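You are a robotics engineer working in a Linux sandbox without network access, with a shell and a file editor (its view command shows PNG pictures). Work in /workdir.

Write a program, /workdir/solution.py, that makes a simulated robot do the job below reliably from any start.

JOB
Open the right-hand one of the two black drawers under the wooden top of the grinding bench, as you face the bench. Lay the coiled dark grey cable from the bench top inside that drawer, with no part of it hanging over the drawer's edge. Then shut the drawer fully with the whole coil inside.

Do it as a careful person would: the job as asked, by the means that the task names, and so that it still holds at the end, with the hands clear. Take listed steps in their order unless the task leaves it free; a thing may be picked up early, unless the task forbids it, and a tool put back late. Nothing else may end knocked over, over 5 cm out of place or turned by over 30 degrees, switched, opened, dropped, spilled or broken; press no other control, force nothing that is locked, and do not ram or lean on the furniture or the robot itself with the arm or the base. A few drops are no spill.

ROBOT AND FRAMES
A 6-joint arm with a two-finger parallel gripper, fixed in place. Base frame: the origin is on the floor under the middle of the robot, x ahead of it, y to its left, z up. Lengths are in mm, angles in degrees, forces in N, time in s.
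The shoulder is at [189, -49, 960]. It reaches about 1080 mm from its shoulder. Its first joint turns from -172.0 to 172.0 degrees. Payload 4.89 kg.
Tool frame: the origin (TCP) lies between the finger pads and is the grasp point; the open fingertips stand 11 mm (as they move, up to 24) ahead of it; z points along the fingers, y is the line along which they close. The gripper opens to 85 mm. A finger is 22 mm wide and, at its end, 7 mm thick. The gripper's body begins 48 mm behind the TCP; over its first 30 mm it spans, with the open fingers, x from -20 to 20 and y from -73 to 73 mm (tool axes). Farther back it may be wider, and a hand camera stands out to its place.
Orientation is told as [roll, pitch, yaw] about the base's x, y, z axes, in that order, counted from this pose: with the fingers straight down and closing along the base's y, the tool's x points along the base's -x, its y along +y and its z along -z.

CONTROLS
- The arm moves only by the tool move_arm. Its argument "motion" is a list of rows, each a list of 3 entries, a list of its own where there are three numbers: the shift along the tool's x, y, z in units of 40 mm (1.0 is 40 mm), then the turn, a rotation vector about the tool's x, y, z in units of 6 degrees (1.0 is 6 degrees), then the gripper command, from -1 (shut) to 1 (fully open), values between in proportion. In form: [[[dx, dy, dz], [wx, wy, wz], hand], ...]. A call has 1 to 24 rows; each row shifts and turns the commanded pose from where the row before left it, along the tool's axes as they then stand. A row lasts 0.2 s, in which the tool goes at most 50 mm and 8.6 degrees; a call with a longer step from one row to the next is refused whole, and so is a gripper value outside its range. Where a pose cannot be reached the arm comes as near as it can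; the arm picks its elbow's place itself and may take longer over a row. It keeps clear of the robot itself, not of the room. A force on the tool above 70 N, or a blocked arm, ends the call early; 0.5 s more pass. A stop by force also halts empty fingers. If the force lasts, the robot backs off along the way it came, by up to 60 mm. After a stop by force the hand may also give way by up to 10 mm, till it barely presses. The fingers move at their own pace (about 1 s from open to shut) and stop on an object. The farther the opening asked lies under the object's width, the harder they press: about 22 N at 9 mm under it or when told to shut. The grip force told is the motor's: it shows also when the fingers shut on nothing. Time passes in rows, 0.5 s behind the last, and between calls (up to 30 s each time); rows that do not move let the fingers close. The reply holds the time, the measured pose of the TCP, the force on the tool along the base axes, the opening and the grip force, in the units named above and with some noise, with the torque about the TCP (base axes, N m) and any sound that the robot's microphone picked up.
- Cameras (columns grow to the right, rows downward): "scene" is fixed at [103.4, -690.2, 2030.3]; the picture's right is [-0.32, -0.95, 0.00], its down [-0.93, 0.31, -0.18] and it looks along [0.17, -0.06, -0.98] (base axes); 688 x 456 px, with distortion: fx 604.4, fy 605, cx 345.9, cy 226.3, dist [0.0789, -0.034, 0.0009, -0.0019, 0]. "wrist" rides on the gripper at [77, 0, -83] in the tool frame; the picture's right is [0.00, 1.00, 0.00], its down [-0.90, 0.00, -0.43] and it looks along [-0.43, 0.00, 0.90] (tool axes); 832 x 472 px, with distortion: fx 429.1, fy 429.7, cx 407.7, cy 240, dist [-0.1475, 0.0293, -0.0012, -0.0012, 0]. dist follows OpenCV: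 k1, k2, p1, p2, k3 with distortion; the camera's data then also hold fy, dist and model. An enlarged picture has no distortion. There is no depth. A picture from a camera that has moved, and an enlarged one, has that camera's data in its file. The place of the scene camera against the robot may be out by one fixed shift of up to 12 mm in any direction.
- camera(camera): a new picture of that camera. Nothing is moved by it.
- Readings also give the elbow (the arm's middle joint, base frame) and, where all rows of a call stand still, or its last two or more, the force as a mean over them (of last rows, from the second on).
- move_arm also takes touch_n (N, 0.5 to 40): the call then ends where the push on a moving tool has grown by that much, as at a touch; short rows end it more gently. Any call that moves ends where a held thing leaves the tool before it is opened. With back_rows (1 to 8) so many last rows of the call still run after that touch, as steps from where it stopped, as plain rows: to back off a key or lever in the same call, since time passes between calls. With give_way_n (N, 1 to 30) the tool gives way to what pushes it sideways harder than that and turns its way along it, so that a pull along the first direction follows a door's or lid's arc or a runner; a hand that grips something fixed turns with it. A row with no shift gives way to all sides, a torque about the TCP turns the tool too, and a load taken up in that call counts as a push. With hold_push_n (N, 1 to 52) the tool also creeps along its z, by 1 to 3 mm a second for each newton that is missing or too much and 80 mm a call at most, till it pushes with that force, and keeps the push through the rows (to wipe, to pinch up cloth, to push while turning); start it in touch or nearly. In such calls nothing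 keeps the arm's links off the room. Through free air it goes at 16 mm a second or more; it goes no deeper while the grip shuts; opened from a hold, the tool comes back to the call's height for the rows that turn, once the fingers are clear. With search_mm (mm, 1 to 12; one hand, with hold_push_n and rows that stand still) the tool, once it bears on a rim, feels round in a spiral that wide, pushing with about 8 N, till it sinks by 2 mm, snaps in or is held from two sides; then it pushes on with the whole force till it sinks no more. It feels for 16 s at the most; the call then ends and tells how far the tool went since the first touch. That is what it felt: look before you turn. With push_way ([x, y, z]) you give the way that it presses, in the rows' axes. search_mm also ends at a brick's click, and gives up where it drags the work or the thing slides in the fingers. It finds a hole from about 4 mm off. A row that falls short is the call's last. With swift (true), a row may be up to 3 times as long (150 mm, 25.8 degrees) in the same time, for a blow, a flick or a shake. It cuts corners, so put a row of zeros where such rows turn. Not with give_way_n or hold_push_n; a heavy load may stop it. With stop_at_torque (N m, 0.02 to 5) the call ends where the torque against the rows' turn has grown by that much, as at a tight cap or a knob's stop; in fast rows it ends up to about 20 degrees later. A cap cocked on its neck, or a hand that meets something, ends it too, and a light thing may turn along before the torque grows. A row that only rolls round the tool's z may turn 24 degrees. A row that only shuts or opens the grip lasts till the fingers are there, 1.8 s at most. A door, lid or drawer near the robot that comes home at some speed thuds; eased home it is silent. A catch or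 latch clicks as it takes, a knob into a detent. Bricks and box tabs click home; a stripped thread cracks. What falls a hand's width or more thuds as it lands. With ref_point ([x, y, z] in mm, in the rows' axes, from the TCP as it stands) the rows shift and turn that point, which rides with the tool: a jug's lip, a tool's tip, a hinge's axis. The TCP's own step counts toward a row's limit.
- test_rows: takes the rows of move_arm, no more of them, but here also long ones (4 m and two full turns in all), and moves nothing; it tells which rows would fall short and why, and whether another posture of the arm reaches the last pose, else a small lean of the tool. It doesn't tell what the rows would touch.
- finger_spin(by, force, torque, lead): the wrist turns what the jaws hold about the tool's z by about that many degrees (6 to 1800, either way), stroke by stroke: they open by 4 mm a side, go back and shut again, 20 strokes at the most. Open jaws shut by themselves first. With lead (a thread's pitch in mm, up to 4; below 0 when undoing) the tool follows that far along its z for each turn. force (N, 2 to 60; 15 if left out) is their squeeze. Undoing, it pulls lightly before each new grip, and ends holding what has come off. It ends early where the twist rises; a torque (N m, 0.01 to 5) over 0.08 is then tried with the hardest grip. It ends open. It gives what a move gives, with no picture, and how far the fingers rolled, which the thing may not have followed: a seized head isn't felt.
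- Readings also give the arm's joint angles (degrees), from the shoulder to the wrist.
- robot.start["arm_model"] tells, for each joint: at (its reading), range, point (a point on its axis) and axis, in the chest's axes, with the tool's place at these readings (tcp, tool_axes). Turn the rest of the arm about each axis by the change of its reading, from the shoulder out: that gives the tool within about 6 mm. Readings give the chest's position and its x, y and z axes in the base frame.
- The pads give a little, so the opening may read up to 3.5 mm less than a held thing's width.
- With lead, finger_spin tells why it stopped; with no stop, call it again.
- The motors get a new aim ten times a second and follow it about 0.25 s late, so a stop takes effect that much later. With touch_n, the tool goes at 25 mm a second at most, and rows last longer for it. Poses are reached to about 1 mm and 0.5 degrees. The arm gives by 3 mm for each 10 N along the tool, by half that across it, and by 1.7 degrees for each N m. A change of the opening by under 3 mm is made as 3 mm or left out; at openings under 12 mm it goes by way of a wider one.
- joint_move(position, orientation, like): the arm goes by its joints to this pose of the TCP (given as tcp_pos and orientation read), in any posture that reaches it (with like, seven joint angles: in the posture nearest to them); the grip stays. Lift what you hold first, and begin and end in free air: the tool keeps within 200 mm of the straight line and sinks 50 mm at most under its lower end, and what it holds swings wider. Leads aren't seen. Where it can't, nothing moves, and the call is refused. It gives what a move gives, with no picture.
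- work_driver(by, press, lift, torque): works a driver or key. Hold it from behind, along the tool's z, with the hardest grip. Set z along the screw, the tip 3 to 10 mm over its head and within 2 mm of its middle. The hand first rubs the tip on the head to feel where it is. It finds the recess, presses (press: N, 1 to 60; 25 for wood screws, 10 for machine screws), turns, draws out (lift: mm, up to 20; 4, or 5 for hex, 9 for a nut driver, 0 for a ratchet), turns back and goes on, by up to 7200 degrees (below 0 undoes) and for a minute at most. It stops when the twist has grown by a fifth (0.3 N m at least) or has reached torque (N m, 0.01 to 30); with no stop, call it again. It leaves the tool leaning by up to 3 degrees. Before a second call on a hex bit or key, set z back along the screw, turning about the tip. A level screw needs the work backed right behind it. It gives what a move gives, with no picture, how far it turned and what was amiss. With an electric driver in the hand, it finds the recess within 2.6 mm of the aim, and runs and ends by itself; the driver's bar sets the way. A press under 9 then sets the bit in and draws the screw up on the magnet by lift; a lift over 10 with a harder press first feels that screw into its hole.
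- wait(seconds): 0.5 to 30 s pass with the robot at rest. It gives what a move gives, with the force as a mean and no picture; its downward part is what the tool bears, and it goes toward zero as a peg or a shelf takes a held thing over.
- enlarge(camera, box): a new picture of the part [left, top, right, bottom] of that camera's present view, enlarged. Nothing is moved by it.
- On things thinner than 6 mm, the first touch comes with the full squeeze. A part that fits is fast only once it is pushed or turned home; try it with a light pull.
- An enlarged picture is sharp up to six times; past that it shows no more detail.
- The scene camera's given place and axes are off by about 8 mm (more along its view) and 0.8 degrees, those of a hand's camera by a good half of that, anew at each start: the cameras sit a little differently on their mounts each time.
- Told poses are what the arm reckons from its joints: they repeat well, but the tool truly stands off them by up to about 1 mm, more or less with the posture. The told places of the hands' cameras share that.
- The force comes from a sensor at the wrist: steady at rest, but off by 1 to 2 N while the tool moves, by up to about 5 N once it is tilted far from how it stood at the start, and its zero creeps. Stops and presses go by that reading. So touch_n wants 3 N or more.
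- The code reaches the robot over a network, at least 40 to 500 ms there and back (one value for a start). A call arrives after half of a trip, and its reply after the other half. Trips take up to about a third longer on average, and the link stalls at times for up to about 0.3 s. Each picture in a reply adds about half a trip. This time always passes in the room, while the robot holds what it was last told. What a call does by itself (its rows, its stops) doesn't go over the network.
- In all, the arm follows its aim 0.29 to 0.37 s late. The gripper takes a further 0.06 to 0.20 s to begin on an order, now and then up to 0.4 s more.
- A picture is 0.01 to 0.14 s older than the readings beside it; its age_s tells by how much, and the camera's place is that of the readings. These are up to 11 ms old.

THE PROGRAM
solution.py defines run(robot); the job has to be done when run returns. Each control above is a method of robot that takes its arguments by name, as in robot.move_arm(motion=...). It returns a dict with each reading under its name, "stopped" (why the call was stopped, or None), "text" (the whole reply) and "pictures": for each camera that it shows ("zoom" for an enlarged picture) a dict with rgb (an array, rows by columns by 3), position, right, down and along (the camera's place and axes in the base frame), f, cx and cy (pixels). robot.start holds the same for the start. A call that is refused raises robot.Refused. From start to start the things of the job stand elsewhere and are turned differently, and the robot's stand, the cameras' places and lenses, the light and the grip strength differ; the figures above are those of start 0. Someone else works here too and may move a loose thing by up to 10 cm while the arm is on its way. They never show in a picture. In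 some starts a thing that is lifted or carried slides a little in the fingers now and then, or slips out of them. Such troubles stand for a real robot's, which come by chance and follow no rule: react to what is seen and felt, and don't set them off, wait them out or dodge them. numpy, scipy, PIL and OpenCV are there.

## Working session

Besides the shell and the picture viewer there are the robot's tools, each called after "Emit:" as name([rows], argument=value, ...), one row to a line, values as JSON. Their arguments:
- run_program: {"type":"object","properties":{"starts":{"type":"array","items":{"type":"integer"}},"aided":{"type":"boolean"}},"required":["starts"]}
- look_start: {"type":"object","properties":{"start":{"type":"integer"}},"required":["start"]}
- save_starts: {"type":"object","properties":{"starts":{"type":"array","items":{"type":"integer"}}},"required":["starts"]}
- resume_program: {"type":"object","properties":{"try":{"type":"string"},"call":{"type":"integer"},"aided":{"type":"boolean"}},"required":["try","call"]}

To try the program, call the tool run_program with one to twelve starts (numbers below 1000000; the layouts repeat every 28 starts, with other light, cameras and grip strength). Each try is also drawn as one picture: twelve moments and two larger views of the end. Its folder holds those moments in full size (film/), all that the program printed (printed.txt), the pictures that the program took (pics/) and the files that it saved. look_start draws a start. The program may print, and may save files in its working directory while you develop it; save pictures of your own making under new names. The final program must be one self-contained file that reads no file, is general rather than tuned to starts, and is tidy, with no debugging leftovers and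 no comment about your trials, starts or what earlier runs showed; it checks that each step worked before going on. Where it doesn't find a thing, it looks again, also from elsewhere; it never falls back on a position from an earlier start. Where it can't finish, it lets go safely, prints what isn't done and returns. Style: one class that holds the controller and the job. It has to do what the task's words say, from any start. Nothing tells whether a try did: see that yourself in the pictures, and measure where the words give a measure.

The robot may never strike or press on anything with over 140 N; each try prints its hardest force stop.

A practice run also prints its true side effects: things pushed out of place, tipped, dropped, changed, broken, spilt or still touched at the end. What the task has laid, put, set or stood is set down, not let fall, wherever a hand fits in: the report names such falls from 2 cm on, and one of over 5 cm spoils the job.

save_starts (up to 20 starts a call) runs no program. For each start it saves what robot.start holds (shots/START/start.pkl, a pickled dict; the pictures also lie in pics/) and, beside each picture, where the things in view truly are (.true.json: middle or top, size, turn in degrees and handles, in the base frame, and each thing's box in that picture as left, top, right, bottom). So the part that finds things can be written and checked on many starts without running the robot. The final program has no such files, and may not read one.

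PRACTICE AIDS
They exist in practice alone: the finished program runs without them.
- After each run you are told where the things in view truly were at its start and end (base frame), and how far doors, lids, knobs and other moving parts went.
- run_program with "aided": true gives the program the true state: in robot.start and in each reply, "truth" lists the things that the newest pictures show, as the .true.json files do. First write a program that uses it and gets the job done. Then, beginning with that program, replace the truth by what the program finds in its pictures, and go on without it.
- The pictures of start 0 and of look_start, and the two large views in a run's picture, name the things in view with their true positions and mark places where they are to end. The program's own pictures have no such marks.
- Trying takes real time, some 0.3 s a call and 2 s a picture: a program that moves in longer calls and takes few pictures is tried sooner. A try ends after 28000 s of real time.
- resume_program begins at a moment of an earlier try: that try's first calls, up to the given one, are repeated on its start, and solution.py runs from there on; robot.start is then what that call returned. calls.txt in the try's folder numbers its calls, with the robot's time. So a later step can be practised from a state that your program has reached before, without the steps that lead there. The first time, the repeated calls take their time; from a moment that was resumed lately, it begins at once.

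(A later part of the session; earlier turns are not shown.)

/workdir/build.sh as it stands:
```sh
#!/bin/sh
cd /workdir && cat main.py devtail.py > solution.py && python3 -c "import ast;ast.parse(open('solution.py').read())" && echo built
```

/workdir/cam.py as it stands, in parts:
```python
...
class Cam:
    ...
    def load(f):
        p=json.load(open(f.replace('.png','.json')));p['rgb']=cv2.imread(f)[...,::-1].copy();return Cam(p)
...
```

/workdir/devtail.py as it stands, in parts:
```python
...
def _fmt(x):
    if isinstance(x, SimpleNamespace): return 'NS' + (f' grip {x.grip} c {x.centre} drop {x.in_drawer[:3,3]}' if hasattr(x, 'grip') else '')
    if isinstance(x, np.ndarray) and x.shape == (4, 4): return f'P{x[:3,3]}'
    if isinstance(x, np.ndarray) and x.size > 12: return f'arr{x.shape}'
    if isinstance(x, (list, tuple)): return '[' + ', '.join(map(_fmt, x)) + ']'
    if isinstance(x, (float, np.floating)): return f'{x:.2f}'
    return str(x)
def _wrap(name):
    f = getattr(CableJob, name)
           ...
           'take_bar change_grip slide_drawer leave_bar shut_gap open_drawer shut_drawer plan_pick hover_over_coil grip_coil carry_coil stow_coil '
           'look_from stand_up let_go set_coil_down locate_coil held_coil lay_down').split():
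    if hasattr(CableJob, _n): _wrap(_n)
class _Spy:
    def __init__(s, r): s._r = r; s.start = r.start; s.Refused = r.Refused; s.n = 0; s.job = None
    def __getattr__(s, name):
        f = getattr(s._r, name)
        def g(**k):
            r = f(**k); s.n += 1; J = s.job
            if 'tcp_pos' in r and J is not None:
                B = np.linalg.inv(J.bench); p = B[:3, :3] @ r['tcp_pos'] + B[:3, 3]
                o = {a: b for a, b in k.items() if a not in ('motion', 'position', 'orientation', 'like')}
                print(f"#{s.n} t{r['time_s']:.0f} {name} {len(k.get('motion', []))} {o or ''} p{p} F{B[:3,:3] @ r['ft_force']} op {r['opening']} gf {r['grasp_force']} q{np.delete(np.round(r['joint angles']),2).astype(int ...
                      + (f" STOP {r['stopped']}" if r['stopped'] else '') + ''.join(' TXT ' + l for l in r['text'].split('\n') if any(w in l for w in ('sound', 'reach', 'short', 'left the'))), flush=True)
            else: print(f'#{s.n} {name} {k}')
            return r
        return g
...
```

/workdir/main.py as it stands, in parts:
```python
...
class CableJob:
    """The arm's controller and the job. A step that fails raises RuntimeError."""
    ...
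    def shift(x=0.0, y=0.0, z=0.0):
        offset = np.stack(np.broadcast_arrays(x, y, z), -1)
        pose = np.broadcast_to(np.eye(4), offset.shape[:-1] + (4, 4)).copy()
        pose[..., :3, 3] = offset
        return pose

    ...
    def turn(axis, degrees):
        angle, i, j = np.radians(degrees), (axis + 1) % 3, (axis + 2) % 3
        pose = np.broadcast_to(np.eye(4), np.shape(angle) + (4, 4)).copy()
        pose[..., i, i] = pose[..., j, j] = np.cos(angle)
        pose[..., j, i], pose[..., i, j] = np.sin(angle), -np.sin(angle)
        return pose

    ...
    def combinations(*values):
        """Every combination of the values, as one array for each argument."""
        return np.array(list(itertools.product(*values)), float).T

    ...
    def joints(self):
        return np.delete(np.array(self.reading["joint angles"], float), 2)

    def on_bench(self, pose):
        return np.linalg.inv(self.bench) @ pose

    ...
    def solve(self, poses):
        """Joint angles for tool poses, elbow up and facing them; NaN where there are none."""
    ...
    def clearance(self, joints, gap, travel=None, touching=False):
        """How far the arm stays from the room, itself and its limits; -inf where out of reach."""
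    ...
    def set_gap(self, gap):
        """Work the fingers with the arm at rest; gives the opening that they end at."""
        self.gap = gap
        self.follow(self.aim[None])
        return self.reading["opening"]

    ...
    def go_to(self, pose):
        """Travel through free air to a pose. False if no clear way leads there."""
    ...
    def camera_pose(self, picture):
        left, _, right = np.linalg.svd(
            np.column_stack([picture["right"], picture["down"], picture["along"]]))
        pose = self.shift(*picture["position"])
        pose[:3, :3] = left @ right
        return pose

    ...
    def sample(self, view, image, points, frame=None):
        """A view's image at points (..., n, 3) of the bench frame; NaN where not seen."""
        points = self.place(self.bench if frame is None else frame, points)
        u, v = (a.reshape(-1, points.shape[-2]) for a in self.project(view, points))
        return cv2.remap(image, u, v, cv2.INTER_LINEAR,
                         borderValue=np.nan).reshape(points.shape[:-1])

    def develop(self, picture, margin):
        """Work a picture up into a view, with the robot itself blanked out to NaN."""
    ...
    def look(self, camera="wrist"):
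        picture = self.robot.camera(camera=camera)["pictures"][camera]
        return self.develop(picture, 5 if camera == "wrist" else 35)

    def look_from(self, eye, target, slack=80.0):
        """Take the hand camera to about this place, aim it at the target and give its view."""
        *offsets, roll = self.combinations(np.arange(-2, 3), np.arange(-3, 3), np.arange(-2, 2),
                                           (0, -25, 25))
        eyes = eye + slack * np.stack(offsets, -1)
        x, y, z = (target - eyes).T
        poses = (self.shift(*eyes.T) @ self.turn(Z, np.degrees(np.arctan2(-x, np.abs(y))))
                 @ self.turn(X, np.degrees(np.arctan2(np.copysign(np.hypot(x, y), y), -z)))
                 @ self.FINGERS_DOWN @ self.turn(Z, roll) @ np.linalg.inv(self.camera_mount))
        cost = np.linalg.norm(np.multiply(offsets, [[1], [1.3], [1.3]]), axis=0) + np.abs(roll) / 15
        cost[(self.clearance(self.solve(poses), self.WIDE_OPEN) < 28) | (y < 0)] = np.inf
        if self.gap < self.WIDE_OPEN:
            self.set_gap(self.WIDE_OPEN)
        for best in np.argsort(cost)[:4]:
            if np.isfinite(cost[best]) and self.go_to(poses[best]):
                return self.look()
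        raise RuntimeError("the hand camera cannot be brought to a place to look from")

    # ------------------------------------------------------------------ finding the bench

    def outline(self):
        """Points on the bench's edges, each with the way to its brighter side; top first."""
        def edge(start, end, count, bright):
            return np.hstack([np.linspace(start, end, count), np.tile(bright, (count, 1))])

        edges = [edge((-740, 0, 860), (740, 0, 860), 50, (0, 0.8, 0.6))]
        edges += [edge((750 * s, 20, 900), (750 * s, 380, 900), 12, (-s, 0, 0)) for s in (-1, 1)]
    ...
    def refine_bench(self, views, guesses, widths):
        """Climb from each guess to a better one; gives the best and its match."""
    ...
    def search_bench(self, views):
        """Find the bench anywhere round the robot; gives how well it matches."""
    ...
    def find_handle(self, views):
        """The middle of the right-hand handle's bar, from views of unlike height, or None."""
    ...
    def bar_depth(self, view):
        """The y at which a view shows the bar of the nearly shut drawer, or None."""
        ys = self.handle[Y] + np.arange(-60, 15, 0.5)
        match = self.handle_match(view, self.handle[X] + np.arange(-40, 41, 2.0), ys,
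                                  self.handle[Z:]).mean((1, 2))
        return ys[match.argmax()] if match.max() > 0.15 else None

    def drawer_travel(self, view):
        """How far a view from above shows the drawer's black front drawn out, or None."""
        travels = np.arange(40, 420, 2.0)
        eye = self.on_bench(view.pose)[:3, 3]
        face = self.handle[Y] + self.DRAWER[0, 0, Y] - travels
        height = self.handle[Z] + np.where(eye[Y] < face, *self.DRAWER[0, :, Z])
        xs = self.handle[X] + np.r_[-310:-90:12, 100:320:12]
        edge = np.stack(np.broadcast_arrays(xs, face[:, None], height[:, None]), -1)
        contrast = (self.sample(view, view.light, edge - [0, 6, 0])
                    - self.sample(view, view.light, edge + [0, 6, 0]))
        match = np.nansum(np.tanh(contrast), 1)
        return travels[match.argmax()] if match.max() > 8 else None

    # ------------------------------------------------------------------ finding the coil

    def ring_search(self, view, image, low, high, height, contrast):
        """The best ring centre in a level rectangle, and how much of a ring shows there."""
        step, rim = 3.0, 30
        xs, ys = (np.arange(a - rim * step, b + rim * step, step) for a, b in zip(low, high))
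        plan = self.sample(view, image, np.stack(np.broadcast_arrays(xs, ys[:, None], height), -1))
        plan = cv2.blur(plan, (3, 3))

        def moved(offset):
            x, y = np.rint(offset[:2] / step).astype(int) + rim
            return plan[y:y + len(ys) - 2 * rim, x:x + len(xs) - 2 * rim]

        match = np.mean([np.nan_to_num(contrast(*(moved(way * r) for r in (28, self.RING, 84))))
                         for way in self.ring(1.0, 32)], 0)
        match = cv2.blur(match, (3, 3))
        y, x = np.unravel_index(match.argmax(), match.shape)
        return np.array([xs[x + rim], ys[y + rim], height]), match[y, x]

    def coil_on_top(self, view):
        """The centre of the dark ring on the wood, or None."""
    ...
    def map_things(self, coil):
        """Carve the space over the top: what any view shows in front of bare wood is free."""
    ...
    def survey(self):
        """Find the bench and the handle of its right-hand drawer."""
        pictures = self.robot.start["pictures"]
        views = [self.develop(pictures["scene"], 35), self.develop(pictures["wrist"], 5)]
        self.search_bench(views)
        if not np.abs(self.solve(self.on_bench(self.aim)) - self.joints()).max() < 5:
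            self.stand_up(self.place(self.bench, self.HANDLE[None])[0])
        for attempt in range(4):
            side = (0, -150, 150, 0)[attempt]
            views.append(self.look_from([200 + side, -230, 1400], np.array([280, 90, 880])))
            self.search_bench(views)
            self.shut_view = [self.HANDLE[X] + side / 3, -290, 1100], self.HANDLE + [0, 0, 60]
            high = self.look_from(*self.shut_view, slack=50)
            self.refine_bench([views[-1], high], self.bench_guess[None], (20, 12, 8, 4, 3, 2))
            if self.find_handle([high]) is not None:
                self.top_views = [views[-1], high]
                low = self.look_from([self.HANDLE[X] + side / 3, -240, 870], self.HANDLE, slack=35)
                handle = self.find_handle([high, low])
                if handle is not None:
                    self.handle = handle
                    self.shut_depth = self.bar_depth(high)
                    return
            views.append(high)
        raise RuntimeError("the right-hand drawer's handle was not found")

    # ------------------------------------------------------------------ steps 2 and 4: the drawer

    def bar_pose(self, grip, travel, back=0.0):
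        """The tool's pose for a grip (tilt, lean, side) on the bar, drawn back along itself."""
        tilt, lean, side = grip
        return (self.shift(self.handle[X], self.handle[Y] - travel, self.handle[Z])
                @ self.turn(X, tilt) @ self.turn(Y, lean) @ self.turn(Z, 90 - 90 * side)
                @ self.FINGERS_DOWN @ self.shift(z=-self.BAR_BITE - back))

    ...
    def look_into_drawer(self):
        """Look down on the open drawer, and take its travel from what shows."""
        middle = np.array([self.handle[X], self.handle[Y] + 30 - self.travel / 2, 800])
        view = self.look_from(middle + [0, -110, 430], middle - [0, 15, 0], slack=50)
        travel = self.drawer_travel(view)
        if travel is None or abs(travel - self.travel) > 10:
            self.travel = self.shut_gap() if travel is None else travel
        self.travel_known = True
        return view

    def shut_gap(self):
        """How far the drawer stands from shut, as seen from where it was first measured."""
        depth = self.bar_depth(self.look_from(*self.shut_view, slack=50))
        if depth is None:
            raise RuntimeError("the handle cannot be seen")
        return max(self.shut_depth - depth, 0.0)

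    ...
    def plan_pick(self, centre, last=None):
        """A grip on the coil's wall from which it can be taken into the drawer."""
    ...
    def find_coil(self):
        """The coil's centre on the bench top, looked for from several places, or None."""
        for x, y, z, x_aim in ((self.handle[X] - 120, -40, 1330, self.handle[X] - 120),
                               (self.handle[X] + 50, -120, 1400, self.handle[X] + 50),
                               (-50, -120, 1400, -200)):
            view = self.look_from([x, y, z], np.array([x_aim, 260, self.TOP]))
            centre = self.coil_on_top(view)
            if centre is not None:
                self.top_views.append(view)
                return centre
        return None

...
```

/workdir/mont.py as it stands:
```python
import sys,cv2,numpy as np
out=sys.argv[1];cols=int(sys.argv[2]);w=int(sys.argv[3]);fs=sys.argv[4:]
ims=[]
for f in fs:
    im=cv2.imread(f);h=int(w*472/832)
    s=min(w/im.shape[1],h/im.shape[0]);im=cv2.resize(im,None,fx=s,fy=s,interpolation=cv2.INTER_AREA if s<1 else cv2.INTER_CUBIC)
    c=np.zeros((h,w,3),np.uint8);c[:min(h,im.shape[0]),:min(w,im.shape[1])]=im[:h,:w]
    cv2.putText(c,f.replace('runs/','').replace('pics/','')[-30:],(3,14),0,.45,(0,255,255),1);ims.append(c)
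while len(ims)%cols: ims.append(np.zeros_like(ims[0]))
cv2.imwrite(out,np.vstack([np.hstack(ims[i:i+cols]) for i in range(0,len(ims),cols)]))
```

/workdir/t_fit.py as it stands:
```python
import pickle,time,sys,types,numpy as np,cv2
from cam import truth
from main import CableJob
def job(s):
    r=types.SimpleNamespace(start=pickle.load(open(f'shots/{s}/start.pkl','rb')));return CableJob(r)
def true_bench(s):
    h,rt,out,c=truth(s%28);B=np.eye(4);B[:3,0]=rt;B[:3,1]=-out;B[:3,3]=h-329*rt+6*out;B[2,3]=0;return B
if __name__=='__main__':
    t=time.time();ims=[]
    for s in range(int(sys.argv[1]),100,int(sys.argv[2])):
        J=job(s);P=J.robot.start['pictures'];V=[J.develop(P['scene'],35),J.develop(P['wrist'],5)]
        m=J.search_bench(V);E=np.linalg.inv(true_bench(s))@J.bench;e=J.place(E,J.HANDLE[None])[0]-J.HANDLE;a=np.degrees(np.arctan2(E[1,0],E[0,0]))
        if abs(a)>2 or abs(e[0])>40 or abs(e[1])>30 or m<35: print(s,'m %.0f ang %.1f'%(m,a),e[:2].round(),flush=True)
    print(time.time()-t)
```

```bash
cd /workdir && head -20 runs/012_start3/printed.txt; ls runs/012_start3/pics; python3 mont.py viz/m.png 2 832 $(ls runs/012_start3/pics/*wrist.png | sed -n 2,5p)
```

```text
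  = refine_bench([NS, NS], arr(30, 3), [30, 20, 14, 10]) -> 114.36  [0.4s] travel 0.0
  = search_bench([NS, NS]) -> 114.36  [1.3s] travel 0.0
#1 t4 move_arm 12  p[ 221.1 -146.9 1327.3] F[-0.4  0.2 -0.2] op 85.2 gf 0.0 q[-40   6  58  70  87 -26]
#2 camera {'camera': 'wrist'}
  = look_from([200, -230, 1400], [280  90 880]) -> NS  [0.1s] travel 0.0
  = refine_bench([NS, NS, NS], arr(30, 3), [30, 20, 14, 10]) -> 167.06  [0.5s] travel 0.0
  = search_bench([NS, NS, NS]) -> 167.06  [1.7s] travel 0.0
#3 t9 move_arm 9  p[ 328.9 -185.1 1058. ] F[-0.6  0.3  0.6] op 85.2 gf 0.1 q[-60   0 110 123  69 -57]
#4 camera {'camera': 'wrist'}
  = look_from([329.00, -290, 1100], [329.   6. 858.]) -> NS  [0.1s] travel 0.0
  = refine_bench([NS, NS], [[269.5   0.  701.2]], [20, 12, 8, 4, 3, 2]) -> 19.80  [0.0s] travel 0.0
  = find_handle([NS]) -> None  [0.1s] travel 0.0
#5 t12 move_arm 10  p[ 103.2 -155.3 1334.6] F[-0.5  0.7  0.1] op 85.2 gf 0.1 q[-28  -3  68  76  92   8]
#6 camera {'camera': 'wrist'}
  = look_from([50, -230, 1400], [280  90 880]) -> NS  [0.1s] travel 0.0
  = refine_bench([NS, NS, NS, NS, NS], arr(30, 3), [30, 20, 14, 10]) -> 265.86  [0.8s] travel 0.0
  = search_bench([NS, NS, NS, NS, NS]) -> 265.86  [2.8s] travel 0.0
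#7 t18 move_arm 10  p[ 296.1 -186.1 1058.3] F[-1.   0.4  1. ] op 85.2 gf 0.1 q[-56  -4 115 129  72 -43]
#8 camera {'camera': 'wrist'}
  = look_from([279.00, -290, 1100], [329.   6. 858.]) -> NS  [0.1s] travel 0.0
000_scene.json
000_scene.png
000_wrist.json
000_wrist.png
002_wrist.json
002_wrist.png
005_wrist.json
005_wrist.png
007_wrist.json
007_wrist.png
010_wrist.json
010_wrist.png
012_wrist.json
012_wrist.png
015_wrist.json
015_wrist.png
017_wrist.json
017_wrist.png
020_wrist.json
020_wrist.png
```

View /workdir/viz/m.png

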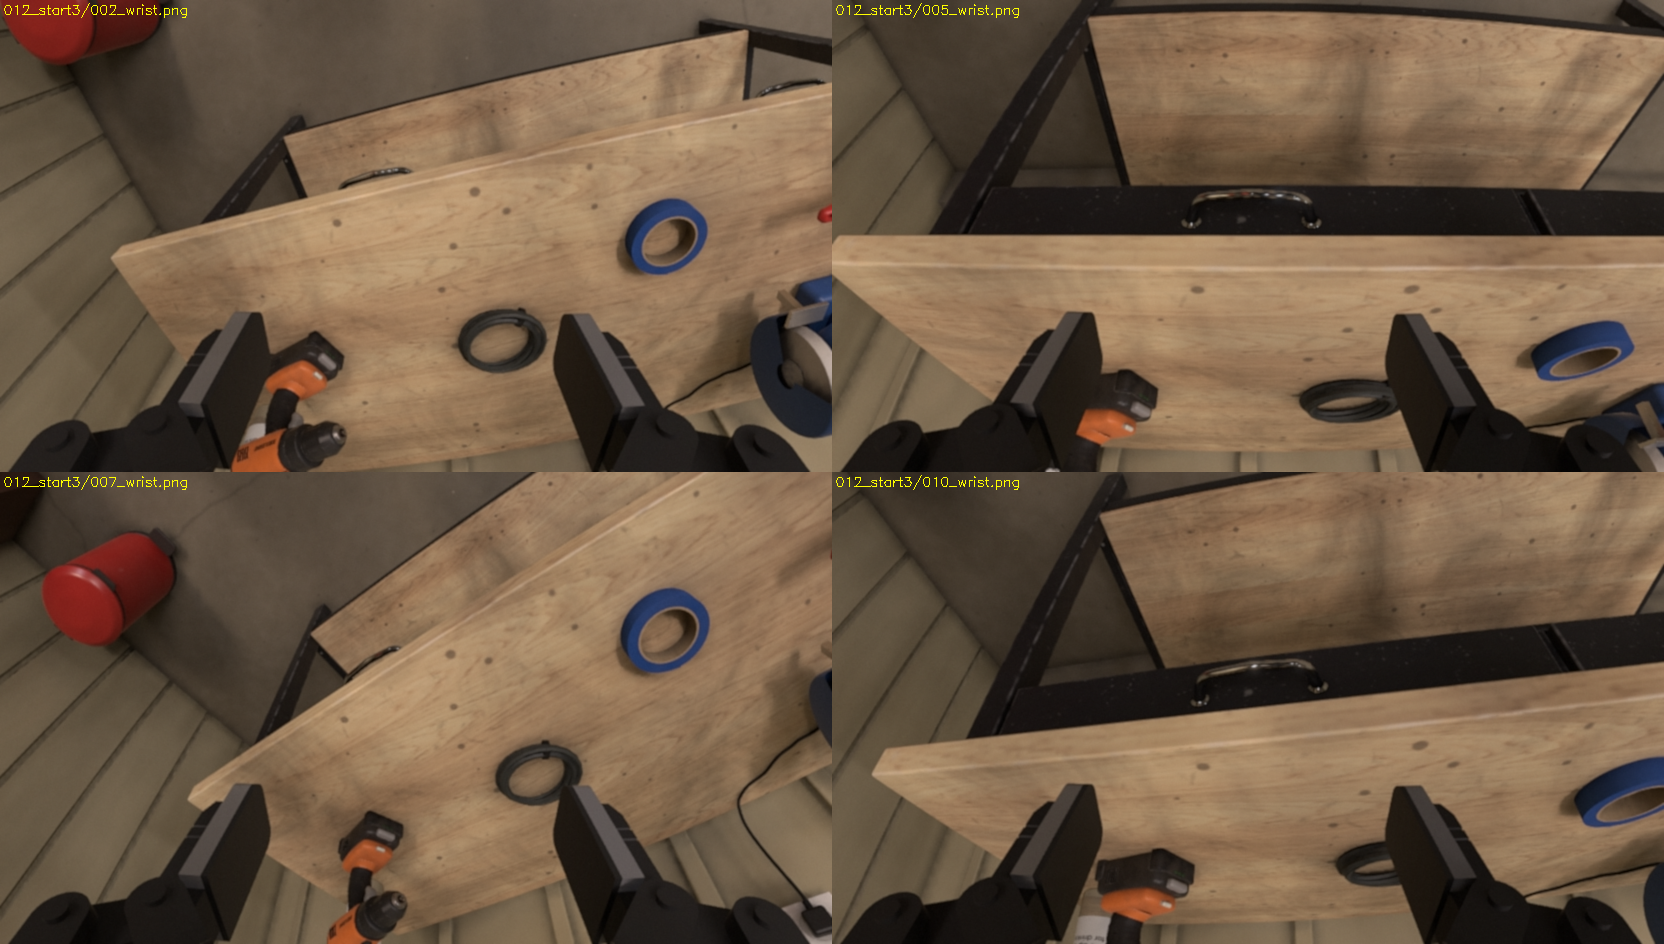

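```bash
cd /workdir && python3 - <<'E'
s=open('main.py').read()
a=s.index('    def look_from(self, eye, target, slack=80.0):');b=s.index('    # ------------------------------------------------------------------ finding the bench')
s=s[:a]+'''    def look_at(self, target, distance, tilt, lean=0.0):
        """The hand camera's view of a target: tilted from straight down, leaning sideways."""
        nearer, tilts, leans, roll = self.combinations(
            (0, 0.15, 0.3, -0.2), (0, -4, 4, -8), np.arange(-36, 37, 9), (0, -25, 25, -55, 55))
        poses = (self.shift(*target) @ self.turn(X, tilt + tilts) @ self.turn(Y, lean + leans)
                 @ self.FINGERS_DOWN @ self.turn(Z, roll) @ self.shift(z=distance * (nearer - 1))
                 @ np.linalg.inv(self.camera_mount))
        room = self.clearance(self.solve(poses), self.WIDE_OPEN)
        cost = np.where(room > 20, np.linalg.norm([nearer / 0.15, tilts / 4, leans / 12, roll / 20],
                                                  axis=0) - np.minimum(room, 40) / 15, np.inf)
        return self.look_from(poses[[i for i in np.argsort(cost)[:5] if np.isfinite(cost[i])]])

    def look_from(self, poses):
        """The hand camera's view from the first of these tool poses that can be got to."""
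        if self.gap < self.WIDE_OPEN and self.clearance(self.joints()[None], self.WIDE_OPEN) > 10:
            self.set_gap(self.WIDE_OPEN)
        for pose in poses:
            if self.go_to(pose):
                if self.gap < self.WIDE_OPEN:
                    self.set_gap(self.WIDE_OPEN)
                return self.look()
        raise RuntimeError("the hand camera cannot be brought to a place to look from")

'''+s[b:]
a=s.index('        for attempt in range(4):\n            side = (0, -150');b=s.index('    # ------------------------------------------------------------------ steps 2 and 4')
s=s[:a]+'''        for lean in (0, -15, 15, 0):
            wide = self.look_at([250, 90, 880], 600, 30, lean - 5)
            views.append(wide)
            self.search_bench(views)
            high = self.look_at(self.HANDLE + [0, 0, 30], 300, 58, lean)
            high_pose = self.aim
            self.refine_bench([wide, high], self.bench_guess[None], (20, 12, 8, 4, 3, 2))
            if self.find_handle([high]) is not None:
                self.top_views = [wide, high]
                handle = self.find_handle([high, self.look_at(self.HANDLE, 240, 86, lean)])
                if handle is not None:
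                    self.handle = handle
                    self.shut_view = self.on_bench(high_pose), self.bar_depth(high)
                    return
            views.append(high)
        raise RuntimeError("the right-hand drawer's handle was not found")

'''+s[b:]
s=s.replace('''        middle = np.array([self.handle[X], self.handle[Y] + 30 - self.travel / 2, 800])
        view = self.look_from(middle + [0, -110, 430], middle - [0, 15, 0], slack=50)
''','''        view = self.look_at([self.handle[X], self.handle[Y] + 15 - self.travel / 2, 800], 440, 13)
''')
s=s.replace('''        depth = self.bar_depth(self.look_from(*self.shut_view, slack=50))
''','''        pose, shut_depth = self.shut_view
        depth = self.bar_depth(self.look_from([pose]))
''').replace('max(self.shut_depth - depth, 0.0)','max(shut_depth - depth, 0.0)')
a=s.index('        for x, y, z, x_aim in ((self.handle');b=s.index('            centre = self.coil_on_top(view)\n            if centre is not None:\n                self.top_views')
s=s[:a]+'''        for x, distance, lean in ((210, 520, 0), (380, 580, 10), (-150, 620, 15)):
            view = self.look_at([x, 240, self.TOP], distance, 28, lean)
'''+s[b:]
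open('main.py','w').write(s)
E
sed -i "s/'look_from stand_up/'look_at stand_up/" devtail.py; ./build.sh
```

```text
built
```

Emit:
run_program(starts=[3])

```text
start 3: the program ran to its end; ended at 72 s after 32 calls; force stops 0; side effects: none; picture: runs/013_start3/film.png
truly, at the start (base frame, mm): right grinding bench drawer middle [888.0, -329.0, 778.0], slid to 0.0 (shut 0.0, open 415.0); coiled grey lead middle [992.0, -191.0, 911.0], turned 143.0 degrees
truly, at the end (base frame, mm): right grinding bench drawer middle [603.0, -329.0, 778.0], slid to 285.7 (shut 0.0, open 415.0); coiled grey lead middle [992.0, -191.0, 911.0], turned 143.0 degrees; cordless drill middle [952.0, -504.0, 1011.0], turned 110.0 degrees; masking tape middle [850.0, 68.0, 912.0], turned 90.0 degrees
truly, parts that move: right grinding bench drawer slides from 0 (shut) to 415 (open) mm: 0 at the start, 0 to 285.7 on the way, 285.7 at the end
  -0.6  0.4] op 84.8 gf 0.1 q[-73  20  97 120  69 -30]
#23 t55 move_arm 8  p[ 351.  -158.7 1131.3] F[-0.1 -0.2 -0.6] op 84.8 gf 0.0 q[-44  16  72  79  99 -43]
#24 camera {'camera': 'wrist'}
  = look_at([352.02, -118.00, 800], 440, 13) -> NS  [0.2s] travel 290.0
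  = drawer_travel(NS) -> 264.00  [0.0s] travel 290.0
  = open_drawer() -> None  [0.5s] travel 264.0
#25 t57 move_arm 8  p[ 209.1   50.9 1267.5] F[-0.2 -0.1 -0.3] op 84.8 gf 0.0 q[-27  31  32  69  87 -27]
#26 camera {'camera': 'wrist'}
  = look_at([210, 240, 900.00], 520, 28, 0) -> NS  [0.1s] travel 264.0
  = ring_search(NS, arr(472, 832), [-750.00, -20], [750.00, 650.00], 911.00, <function CableJob.coil_on_top.<locals>.<lambda> at 0x7f1a16c03c40>) -> [[-750.  -20.  911.], 0.00]  [0.0s] travel 264.0
  = coil_on_top(NS) -> None  [0.0s] travel 264.0
#27 t59 move_arm 4  p[ 299.7   20.  1311. ] F[-1.6  0.9  0. ] op 84.8 gf 0.0 q[-30  27  36  79 102 -49]
#28 camera {'camera': 'wrist'}
  = look_at([380, 240, 900.00], 580, 28, 10) -> NS  [0.1s] travel 264.0
  = ring_search(NS, arr(472, 832), [-750.00, -20], [750.00, 650.00], 911.00, <function CableJob.coil_on_top.<locals>.<lambda> at 0x7f1a16c03c40>) -> [[201. 301. 911.], 0.58]  [0.0s] travel 264.0
  = coil_on_top(NS) -> [208.8 298.7 911. ]  [0.0s] travel 264.0
  = map_things([208.8 298.7 911. ]) -> None  [0.1s] travel 264.0
  = plan_pick([208.8 298.7 911. ], None) -> NS grip [264.   1.  48.] c [208.8 298.7 911. ] drop [213.9 -54.5 773.9]  [0.3s] travel 264.0
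#29 t64 move_arm 12  p[ 300.  -182.4 1070.1] F[ 0.3  0.4 -0.6] op 52.0 gf 0.0 q[-36  20  77  72 112  23]
#30 t67 move_arm 2  p[ 300.9 -175.8 1055.3] F[ 0.2  0.3 -0.4] op 52.0 gf 0.0 q[-36  20  78  74 111  30]
#31 t72 move_arm 24  p[258.7 246.4 995.6] F[-0.8  0.3  0.4] op 52.0 gf 0.0 q[-28  45  71 162  74 165]
#32 camera {'camera': 'wrist'}
  = ring_search(NS, arr(472, 832), [-750.00, -20], [750.00, 650.00], 911.00, <function CableJob.coil_on_top.<locals>.<lambda> at 0x7f1a16c03c40>) -> [[-750.  -20.  911.], 0.00]  [0.0s] travel 264.0
  = coil_on_top(NS) -> None  [0.0s] travel 264.0
  ! hover_over_coil: RuntimeError the coil is no longer where it was seen
  ! stow_coil: RuntimeError the coil is no longer where it was seen
Could not lay the coil in it: the coil is no longer where it was seen.
  = let_go() -> None  [0.0s] travel 264.0
Not done: lay the coil in it, shut the drawer.
BENCH [-0.00698126029796219, -0.9999756307053947] [695.9575753522627, 20.141829852312775] handle(base) [ 705.5 -331.9  799.5]
```

```bash
cd /workdir && head -52 runs/013_start3/printed.txt | cut -c1-220; python3 mont.py viz/m.png 2 832 $(ls runs/013_start3/pics/*wrist.png | sed -n 3,8p)
```

```text
  = refine_bench([NS, NS], arr(30, 3), [30, 20, 14, 10]) -> 114.36  [0.3s] travel 0.0
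  = search_bench([NS, NS]) -> 114.36  [1.2s] travel 0.0
#1 t4 move_arm 11  p[ 207.1 -126.1 1320.6] F[-0.1  0.3 -0.2] op 85.2 gf 0.0 q[-36   8  56  70  91 -33]
#2 camera {'camera': 'wrist'}
  = look_at([250, 90, 880], 600, 30, -5) -> NS  [0.1s] travel 0.0
  = refine_bench([NS, NS, NS], arr(30, 3), [30, 20, 14, 10]) -> 166.91  [0.5s] travel 0.0
  = search_bench([NS, NS, NS]) -> 166.91  [1.8s] travel 0.0
#3 t9 move_arm 13  p[ 328.5 -138.5  958.1] F[-0.9 -0.1  0.7] op 85.2 gf 0.1 q[-58  11 118 148  63 -53]
#4 camera {'camera': 'wrist'}
  = look_at([329.   6. 828.], 300, 58, 0) -> NS  [0.1s] travel 0.0
  = refine_bench([NS, NS], [[269.5   0.  700.2]], [20, 12, 8, 4, 3, 2]) -> 16.69  [0.0s] travel 0.0
  = find_handle([NS]) -> [349.  10. 799.]  [0.1s] travel 0.0
#5 t12 move_arm 8  p[ 328.4 -123.3  840.9] F[-0.4  0.2  1.4] op 85.2 gf 0.1 q[-64  40 132 210  39 -45]
#6 camera {'camera': 'wrist'}
  = look_at([329.   6. 798.], 240, 86, 0) -> NS  [0.1s] travel 0.0
  = find_handle([NS, NS]) -> [351.  12. 798.]  [0.2s] travel 0.0
  = bar_depth(NS) -> 11.50  [0.0s] travel 0.0
  = survey() -> None  [3.5s] travel 0.0
  = plan_drawer(290.00) -> [[[78.  0.  1.], 120.83], [[62.  0.  1.], 290.00]]  [0.3s] travel 0.0
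#7 t16 move_arm 15  p[350.8 -41.2 809.2] F[-0.6 -0.1  1.6] op 36.7 gf 0.1 q[-59  62 110 240  33  71]
#8 t19 move_arm 10 {'touch_n': 8} p[350.8   4.9 799. ] F[-0.1 -0.1  1.8] op 36.7 gf 0.1 q[-54  65 103 238  38  74]
#9 t20 move_arm 1  p[350.7   5.5 800.3] F[-0.4  0.4  4.8] op 11.2 gf 35.5 q[-54  65 103 238  38  74]
  = take_bar([78.  0.  1.]) -> None  [0.0s] travel 0.0
#10 t24 move_arm 13 {'touch_n': 40} p[350.9 -17.2 800.1] F[-0.3  4.6  0.1] op 11.2 gf 36.0 q[-56  64 106 239  36  73]
#11 t26 move_arm 4 {'touch_n': 25} p[351.1 -53.2 800. ] F[0.9 5.2 0.7] op 11.2 gf 36.2 q[-60  64 111 241  32  70]
#12 t29 move_arm 7 {'touch_n': 25} p[ 351.4 -113.1  800. ] F[1.3 4.6 0.8] op 11.2 gf 35.8 q[-67  63 119 243  26  64]
  = slide_drawer([78.  0.  1.], 120.83) -> None  [0.0s] travel 120.8
#13 t31 move_arm 1  p[ 351.4 -113.1  799.9] F[-0.3  0.3  2.1] op 29.6 gf 0.1 q[-67  63 119 243  26  64]
#14 t34 move_arm 12 {'touch_n': 25} p[ 350.9 -114.4  802.3] F[-0.8 -0.2  1.1] op 29.6 gf 0.0 q[-64  48 127 215  37  46]
#15 t35 move_arm 1  p[ 350.9 -114.2  802.7] F[-0.9  1.   3.7] op 11.6 gf 35.9 q[-64  48 127 215  37  46]
  = change_grip([78.  0.  1.], [62.  0.  1.]) -> None  [0.0s] travel 120.8
#16 t40 move_arm 9 {'touch_n': 25} p[ 351.7 -197.4  802.7] F[3.5 4.8 1.4] op 11.6 gf 35.7 q[-76  44 138 208  31  30]
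#17 t44 move_arm 9 {'touch_n': 25} p[ 352.  -281.6  802.8] F[4.9 5.1 1.4] op 11.6 gf 35.6 q[-89  36 147 185  28   2]
  = slide_drawer([62.  0.  1.], 290.00) -> None  [0.0s] travel 290.0
#18 t45 move_arm 1  p[ 352.  -281.7  802.8] F[-0.9  0.3  1.6] op 36.0 gf 0.1 q[-89  36 147 185  28   2]
#19 t47 move_arm 4  p[ 351.2 -325.   825.6] F[-0.9 -0.   1.7] op 36.0 gf 0.2 q[-97  24 150 161  28 -14]
  = leave_bar() -> None  [0.0s] travel 290.0
#20 t49 move_arm 1  p[ 351.2 -325.   825.7] F[-0.6  0.2  1.3] op 84.8 gf 0.0 q[-97  24 150 161  29 -14]
#21 t50 move_arm 5  p[ 505.7 -339.5  850.6] F[-0.7  0.4  0.8] op 84.8 gf 0.1 q[-92  23 126 150  43 -19]
#22 t52 move_arm 6  p[ 534.3 -240.9  955.9] F[-1.  -0.6  0.4] op 84.8 gf 0.1 q[-73  20  97 120  69 -30]
#23 t55 move_arm 8  p[ 351.  -158.7 1131.3] F[-0.1 -0.2 -0.6] op 84.8 gf 0.0 q[-44  16  72  79  99 -43]
#24 camera {'camera': 'wrist'}
  = look_at([352.02, -118.00, 800], 440, 13) -> NS  [0.2s] travel 290.0
  = drawer_travel(NS) -> 264.00  [0.0s] travel 290.0
  = open_drawer() -> None  [0.5s] travel 264.0
#25 t57 move_arm 8  p[ 209.1   50.9 1267.5] F[-0.2 -0.1 -0.3] op 84.8 gf 0.0 q[-27  31  32  69  87 -27]
#26 camera {'camera': 'wrist'}
  = look_at([210, 240, 900.00], 520, 28, 0) -> NS  [0.1s] travel 264.0
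  = ring_search(NS, arr(472, 832), [-750.00, -20], [750.00, 650.00], 911.00, <function CableJob.coil_on_top.<locals>.<lambda> at 0x7f1a16c03c40>) -> [[-750.  -20.  911.], 0.00]  [0.0s] travel 264.0
  = coil_on_top(NS) -> None  [0.0s] travel 264.0
#27 t59 move_arm 4  p[ 299.7   20.  1311. ] F[-1.6  0.9  0. ] op 84.8 gf 0.0 q[-30  27  36  79 102 -49]
#28 camera {'camera': 'wrist'}
```

View /workdir/viz/m.png

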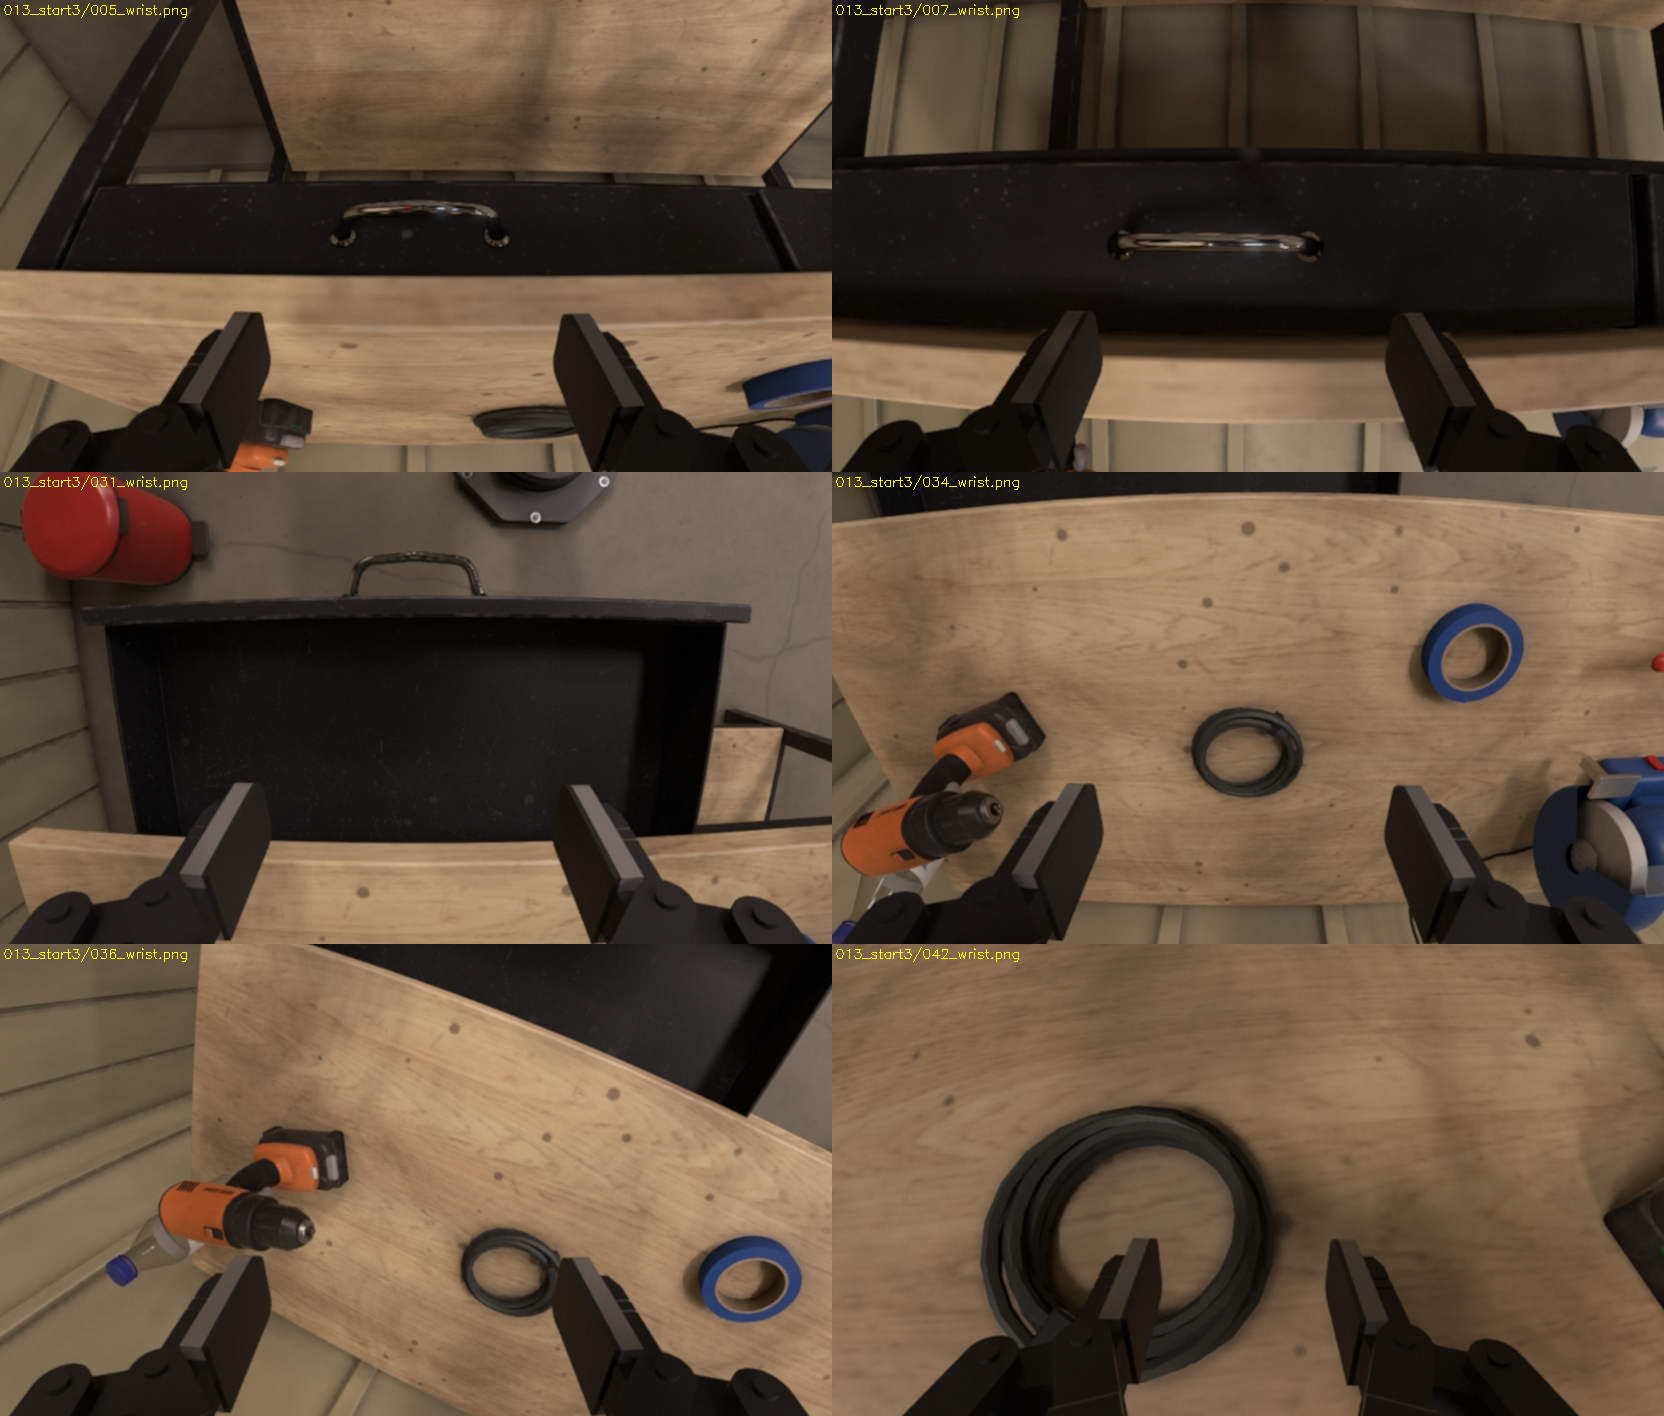

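```bash
cd /workdir && python3 - <<'E'
s=open('main.py').read()
s=s.replace("        plan = cv2.blur(plan, (3, 3))\n","        plan = cv2.GaussianBlur(plan, (3, 3), 1.0)\n")
a=s.index('    def drawer_travel(self, view):');b=s.index('    # ------------------------------------------------------------------ finding the coil')
s=s[:a]+'''    def drawer_travel(self, view):
        """How far a view from above shows the drawer drawn out, or None.

        The rim of its front is darker than the floor before it and lighter than its inside."""
        travels = np.arange(60, 420, 2.0)
        xs = self.handle[X] + np.r_[-300:-90:12, 100:310:12]
        eye, (low, high) = self.on_bench(view.pose)[:3, 3], self.DRAWER[0]
        match = 0
        for face in (low[Y], high[Y]):
            ys = self.handle[Y] + face - travels
            zs = self.handle[Z] + np.where((eye[Y] < ys) & (face == low[Y]), low[Z], high[Z])
            edge = np.stack(np.broadcast_arrays(xs, ys[:, None], zs[:, None]), -1)
            contrast = (self.sample(view, view.light, edge - [0, 6, 0])
                        - self.sample(view, view.light, edge + [0, 6, 0]))
            match = match + np.nansum(np.tanh(2 * contrast), 1)
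        return travels[match.argmax()] if match.max() > 20 else None

'''+s[b:]
s=s.replace('''                    self.handle = handle
                    self.shut_view''','''                    self.bench = self.bench @ self.shift(*(handle - self.HANDLE)[:2])
                    self.handle[Z] = handle[Z]
                    self.shut_view''')
open('main.py','w').write(s)
s=open('devtail.py').read()
s=s.replace("class _Spy:",'''import pickle
_states = []
_dev = CableJob.develop
def _develop(self, picture, margin):
    _states.append(dict(pos=list(picture['position']), bench=self.bench.copy(), handle=self.handle.copy(), travel=self.travel, aim=self.aim.copy(),
                        reading={k: v for k, v in self.reading.items() if k in ('tcp_pos', 'orientation', 'joint angles', 'opening', 'ft_force')}))
    pickle.dump(_states, open('states.pkl', 'wb'))
    return _dev(self, picture, margin)
CableJob.develop = _develop
class _Spy:''')
s=s.replace("    return str(x)\n","    return 'fn' if callable(x) else str(x)\n")
open('devtail.py','w').write(s)
E
cat > rep.py <<'E'
"""offline: views of a run"""
import glob,json,pickle,cv2,numpy as np,os
from t_fit import job,true_bench
np.set_printoptions(suppress=True,precision=1,linewidth=170)
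def pic(f):
    p=json.load(open(f.replace('.png','.json')));p['rgb']=cv2.imread(f)[...,::-1].copy();return p
def views(run):
    run=glob.glob(f'runs/{run}*')[0];s=int(run.split('start')[1]);J=job(s if s<100 else s%28)
    S=pickle.load(open(run+'/states.pkl','rb'));out=[]
    fs=sorted(glob.glob(run+'/pics/*.png'));fs=[f for f in fs if '_zoom' not in f]
    J.camera_mount=np.linalg.inv(S[1]['aim'])@J.camera_pose(pic(fs[1]))
    for f,st in zip(fs,S):
        p=pic(f);assert np.abs(np.subtract(p['position'],st['pos'])).max()<1,(f,st['pos'])
        J.reading=st['reading'];v=J.develop(p,35 if 'scene' in f else 5);v.st=st;v.file=f;v.rgb=p['rgb'];out.append(v)
    return J,out
def at(J,v):
    J.bench=v.st['bench'];J.handle=v.st['handle'].copy();J.travel=v.st['travel'];J.reading=v.st['reading'];J.aim=v.st['aim'];return v
E
./build.sh
```

```text
built
```

Emit:
run_program(starts=[3])

```text
start 3: the program ran to its end; ended at 58 s after 26 calls; force stops 0; side effects: none; picture: runs/014_start3/film.png
truly, at the start (base frame, mm): right grinding bench drawer middle [888.0, -329.0, 778.0], slid to 0.0 (shut 0.0, open 415.0); coiled grey lead middle [992.0, -191.0, 911.0], turned 143.0 degrees
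truly, at the end (base frame, mm): right grinding bench drawer middle [601.0, -329.0, 778.0], slid to 287.2 (shut 0.0, open 415.0); coiled grey lead middle [992.0, -191.0, 911.0], turned 143.0 degrees
truly, parts that move: right grinding bench drawer slides from 0 (shut) to 415 (open) mm: 0 at the start, 0 to 287.2 on the way, 287.2 at the end
  63 120 245  26  65]
#14 t35 move_arm 12 {'touch_n': 25} p[ 327.4 -120.1  802.4] F[-0.5 -0.2  1.3] op 29.6 gf 0.0 q[-64  48 128 216  37  46]
#15 t36 move_arm 1  p[ 327.4 -119.7  803. ] F[-1.1  1.9  3.6] op 11.6 gf 35.5 q[-64  48 128 216  37  48]
  = change_grip([78.  0.  1.], [62.  0.  1.]) -> None  [0.0s] travel 120.8
#16 t40 move_arm 9 {'touch_n': 25} p[ 327.8 -202.9  803. ] F[4.1 5.4 2.3] op 11.2 gf 35.7 q[-76  44 139 209  31  31]
#17 t44 move_arm 9 {'touch_n': 25} p[ 327.8 -288.2  803.1] F[8.3 4.4 4.3] op 11.2 gf 35.6 q[-90  36 148 185  28   2]
  = slide_drawer([62.  0.  1.], 290.00) -> None  [0.0s] travel 290.0
#18 t46 move_arm 1  p[ 327.8 -288.3  803.1] F[-0.9  0.3  1.7] op 35.5 gf 0.1 q[-90  36 148 185  28   3]
#19 t48 move_arm 4  p[ 325.9 -331.7  826. ] F[-0.6  0.1  1.2] op 35.5 gf 0.0 q[-98  22 151 160  29 -15]
  = leave_bar() -> None  [0.0s] travel 290.0
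#20 t50 move_arm 1  p[ 325.9 -331.6  826. ] F[-0.5 -0.   1.2] op 85.2 gf 0.1 q[-98  22 151 160  29 -15]
#21 t52 move_arm 10  p[ 435.6 -261.8  984. ] F[ 0.1 -0.7  0.2] op 85.2 gf 0.1 q[-68  14  97 103  76 -31]
#22 t54 move_arm 5  p[ 392.7 -223.4 1125. ] F[-0.1 -0.5 -0.5] op 85.2 gf 0.1 q[-55  12  77  83  94 -38]
#23 t55 move_arm 3  p[ 325.2 -165.3 1130.8] F[-0.2  0.2 -0.2] op 85.2 gf 0.0 q[-44  15  73  79  99 -43]
#24 camera {'camera': 'wrist'}
  = look_at([327.79, -124.00, 800], 440, 13) -> NS  [0.3s] travel 290.0
  = drawer_travel(NS) -> 282.00  [0.0s] travel 290.0
  = open_drawer() -> None  [0.6s] travel 290.0
#25 t58 move_arm 8  p[ 207.7   51.2 1267.9] F[-0.4  0.2 -0.2] op 85.2 gf 0.1 q[-28  33  29  68  87 -27]
#26 camera {'camera': 'wrist'}
  = look_at([210, 240, 900.00], 520, 28, 0) -> NS  [0.1s] travel 290.0
  = ring_search(NS, arr(472, 832), [-750.00, -20], [750.00, 650.00], 911.00, fn) -> [[192. 295. 911.], 1.00]  [0.0s] travel 290.0
  = coil_on_top(NS) -> [191.9 295.3 911. ]  [0.0s] travel 290.0
  = map_things([191.9 295.3 911. ]) -> None  [0.1s] travel 290.0
  = plan_pick([191.9 295.3 911. ], None) -> NS grip [264.   1.  40.] c [191.9 295.3 911. ] drop [286.7 -70.7 775.5]  [0.2s] travel 290.0
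  ! hover_over_coil: RuntimeError no clear way leads to the coil
  ! stow_coil: RuntimeError no clear way leads to the coil
Could not lay the coil in it: no clear way leads to the coil.
  = let_go() -> None  [0.0s] travel 290.0
Not done: lay the coil in it, shut the drawer.
BENCH [-0.00488690245402442, -0.9999880590209089] [699.8405127273724, 6.580026252882803] handle(base) [ 704.2 -321.2  799.8]
```

```bash
cd /workdir && head -22 runs/014_start3/printed.txt | cut -c1-200; cat > t_map.py <<'E'
import sys
from rep import *
J,V=views(sys.argv[1]);idx=list(map(int,sys.argv[2].split(',')))
at(J,V[idx[-1]]);J.top_views=[V[i] for i in idx];c=J.coil_on_top(V[idx[-1]]);print(c)
J.map_things(c)
occ=J.room_on_top<0;h=np.where(occ.any(-1),occ.shape[-1]-np.argmax(occ[...,::-1],-1),0)
im=cv2.applyColorMap((h.T[::-1]*8).clip(0,255).astype(np.uint8),cv2.COLORMAP_JET);im=cv2.resize(im,(832,360),interpolation=0)
cv2.circle(im,(int((c[0]+750)/1500*832),int(360-c[1]/650*360)),int(67/1500*832),(255,255,255))
im=np.vstack([im,np.zeros((112,832,3),np.uint8)]);ims=[im]
for v in J.top_views:
    o=v.rgb[...,::-1].copy();o[v.foreign>.5]=o[v.foreign>.5]//2+np.uint8([0,100,0]);o[np.isnan(v.foreign)]=(255,0,255);ims.append(o)
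while len(ims)%2: ims.append(0*im)
cv2.imwrite('viz/m.png',np.vstack([np.hstack(ims[i:i+2]) for i in range(0,len(ims),2)]))
try: p=J.plan_pick(c);print(p.grip,J.solve(p.high))
except Exception as e: print(e)
E
timeout 100 python3 t_map.py 014 2,3,6
```

```text
  = refine_bench([NS, NS], arr(30, 3), [30, 20, 14, 10]) -> 114.36  [0.4s] travel 0.0
  = search_bench([NS, NS]) -> 114.36  [1.4s] travel 0.0
#1 t4 move_arm 11  p[ 207.2 -126.6 1321. ] F[-0.3  0.3 -0.1] op 85.2 gf 0.0 q[-36   8  56  70  91 -33]
#2 camera {'camera': 'wrist'}
  = look_at([250, 90, 880], 600, 30, -5) -> NS  [0.1s] travel 0.0
  = refine_bench([NS, NS, NS], arr(30, 3), [30, 20, 14, 10]) -> 168.25  [0.5s] travel 0.0
  = search_bench([NS, NS, NS]) -> 168.25  [2.0s] travel 0.0
#3 t10 move_arm 13  p[ 328.7 -138.3  957.8] F[-0.5  0.4  0.5] op 85.2 gf 0.1 q[-58  11 118 148  63 -53]
#4 camera {'camera': 'wrist'}
  = look_at([329.   6. 828.], 300, 58, 0) -> NS  [0.1s] travel 0.0
  = refine_bench([NS, NS], [[269.5   0.  701.2]], [20, 12, 8, 4, 3, 2]) -> 17.32  [0.0s] travel 0.0
  = find_handle([NS]) -> [349.  10. 799.]  [0.1s] travel 0.0
#5 t13 move_arm 8  p[ 328.6 -122.8  840.9] F[-0.9 -0.3  1.7] op 85.2 gf 0.1 q[-64  40 132 210  39 -44]
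#6 camera {'camera': 'wrist'}
  = look_at([329.   6. 798.], 240, 86, 0) -> NS  [0.1s] travel 0.0
  = find_handle([NS, NS]) -> [341.  11. 798.]  [0.2s] travel 0.0
  = bar_depth(NS) -> 6.50  [0.0s] travel 0.0
  = survey() -> None  [4.1s] travel 0.0
  = plan_drawer(290.00) -> [[[78.  0.  1.], 120.83], [[62.  0.  1.], 290.00]]  [0.3s] travel 0.0
#7 t17 move_arm 15  p[328.9 -47.9 809.1] F[-0.7  0.3  1.9] op 36.7 gf 0.1 q[-58  62 111 241  34  71]
#8 t20 move_arm 10 {'touch_n': 8} p[328.5  -1.2 799.3] F[-0.2 -0.2  2.3] op 36.7 gf 0.0 q[-54  65 104 239  38  74]
#9 t21 move_arm 1  p[328.3  -0.5 800.2] F[-0.4  0.6  6. ] op 11.2 gf 35.9 q[-54  65 104 239  38  75]
[191.9 295.3 911. ]
[264.   1.  40.] [-26.8  46.5  63.2 147.9  77.  164. ]
```

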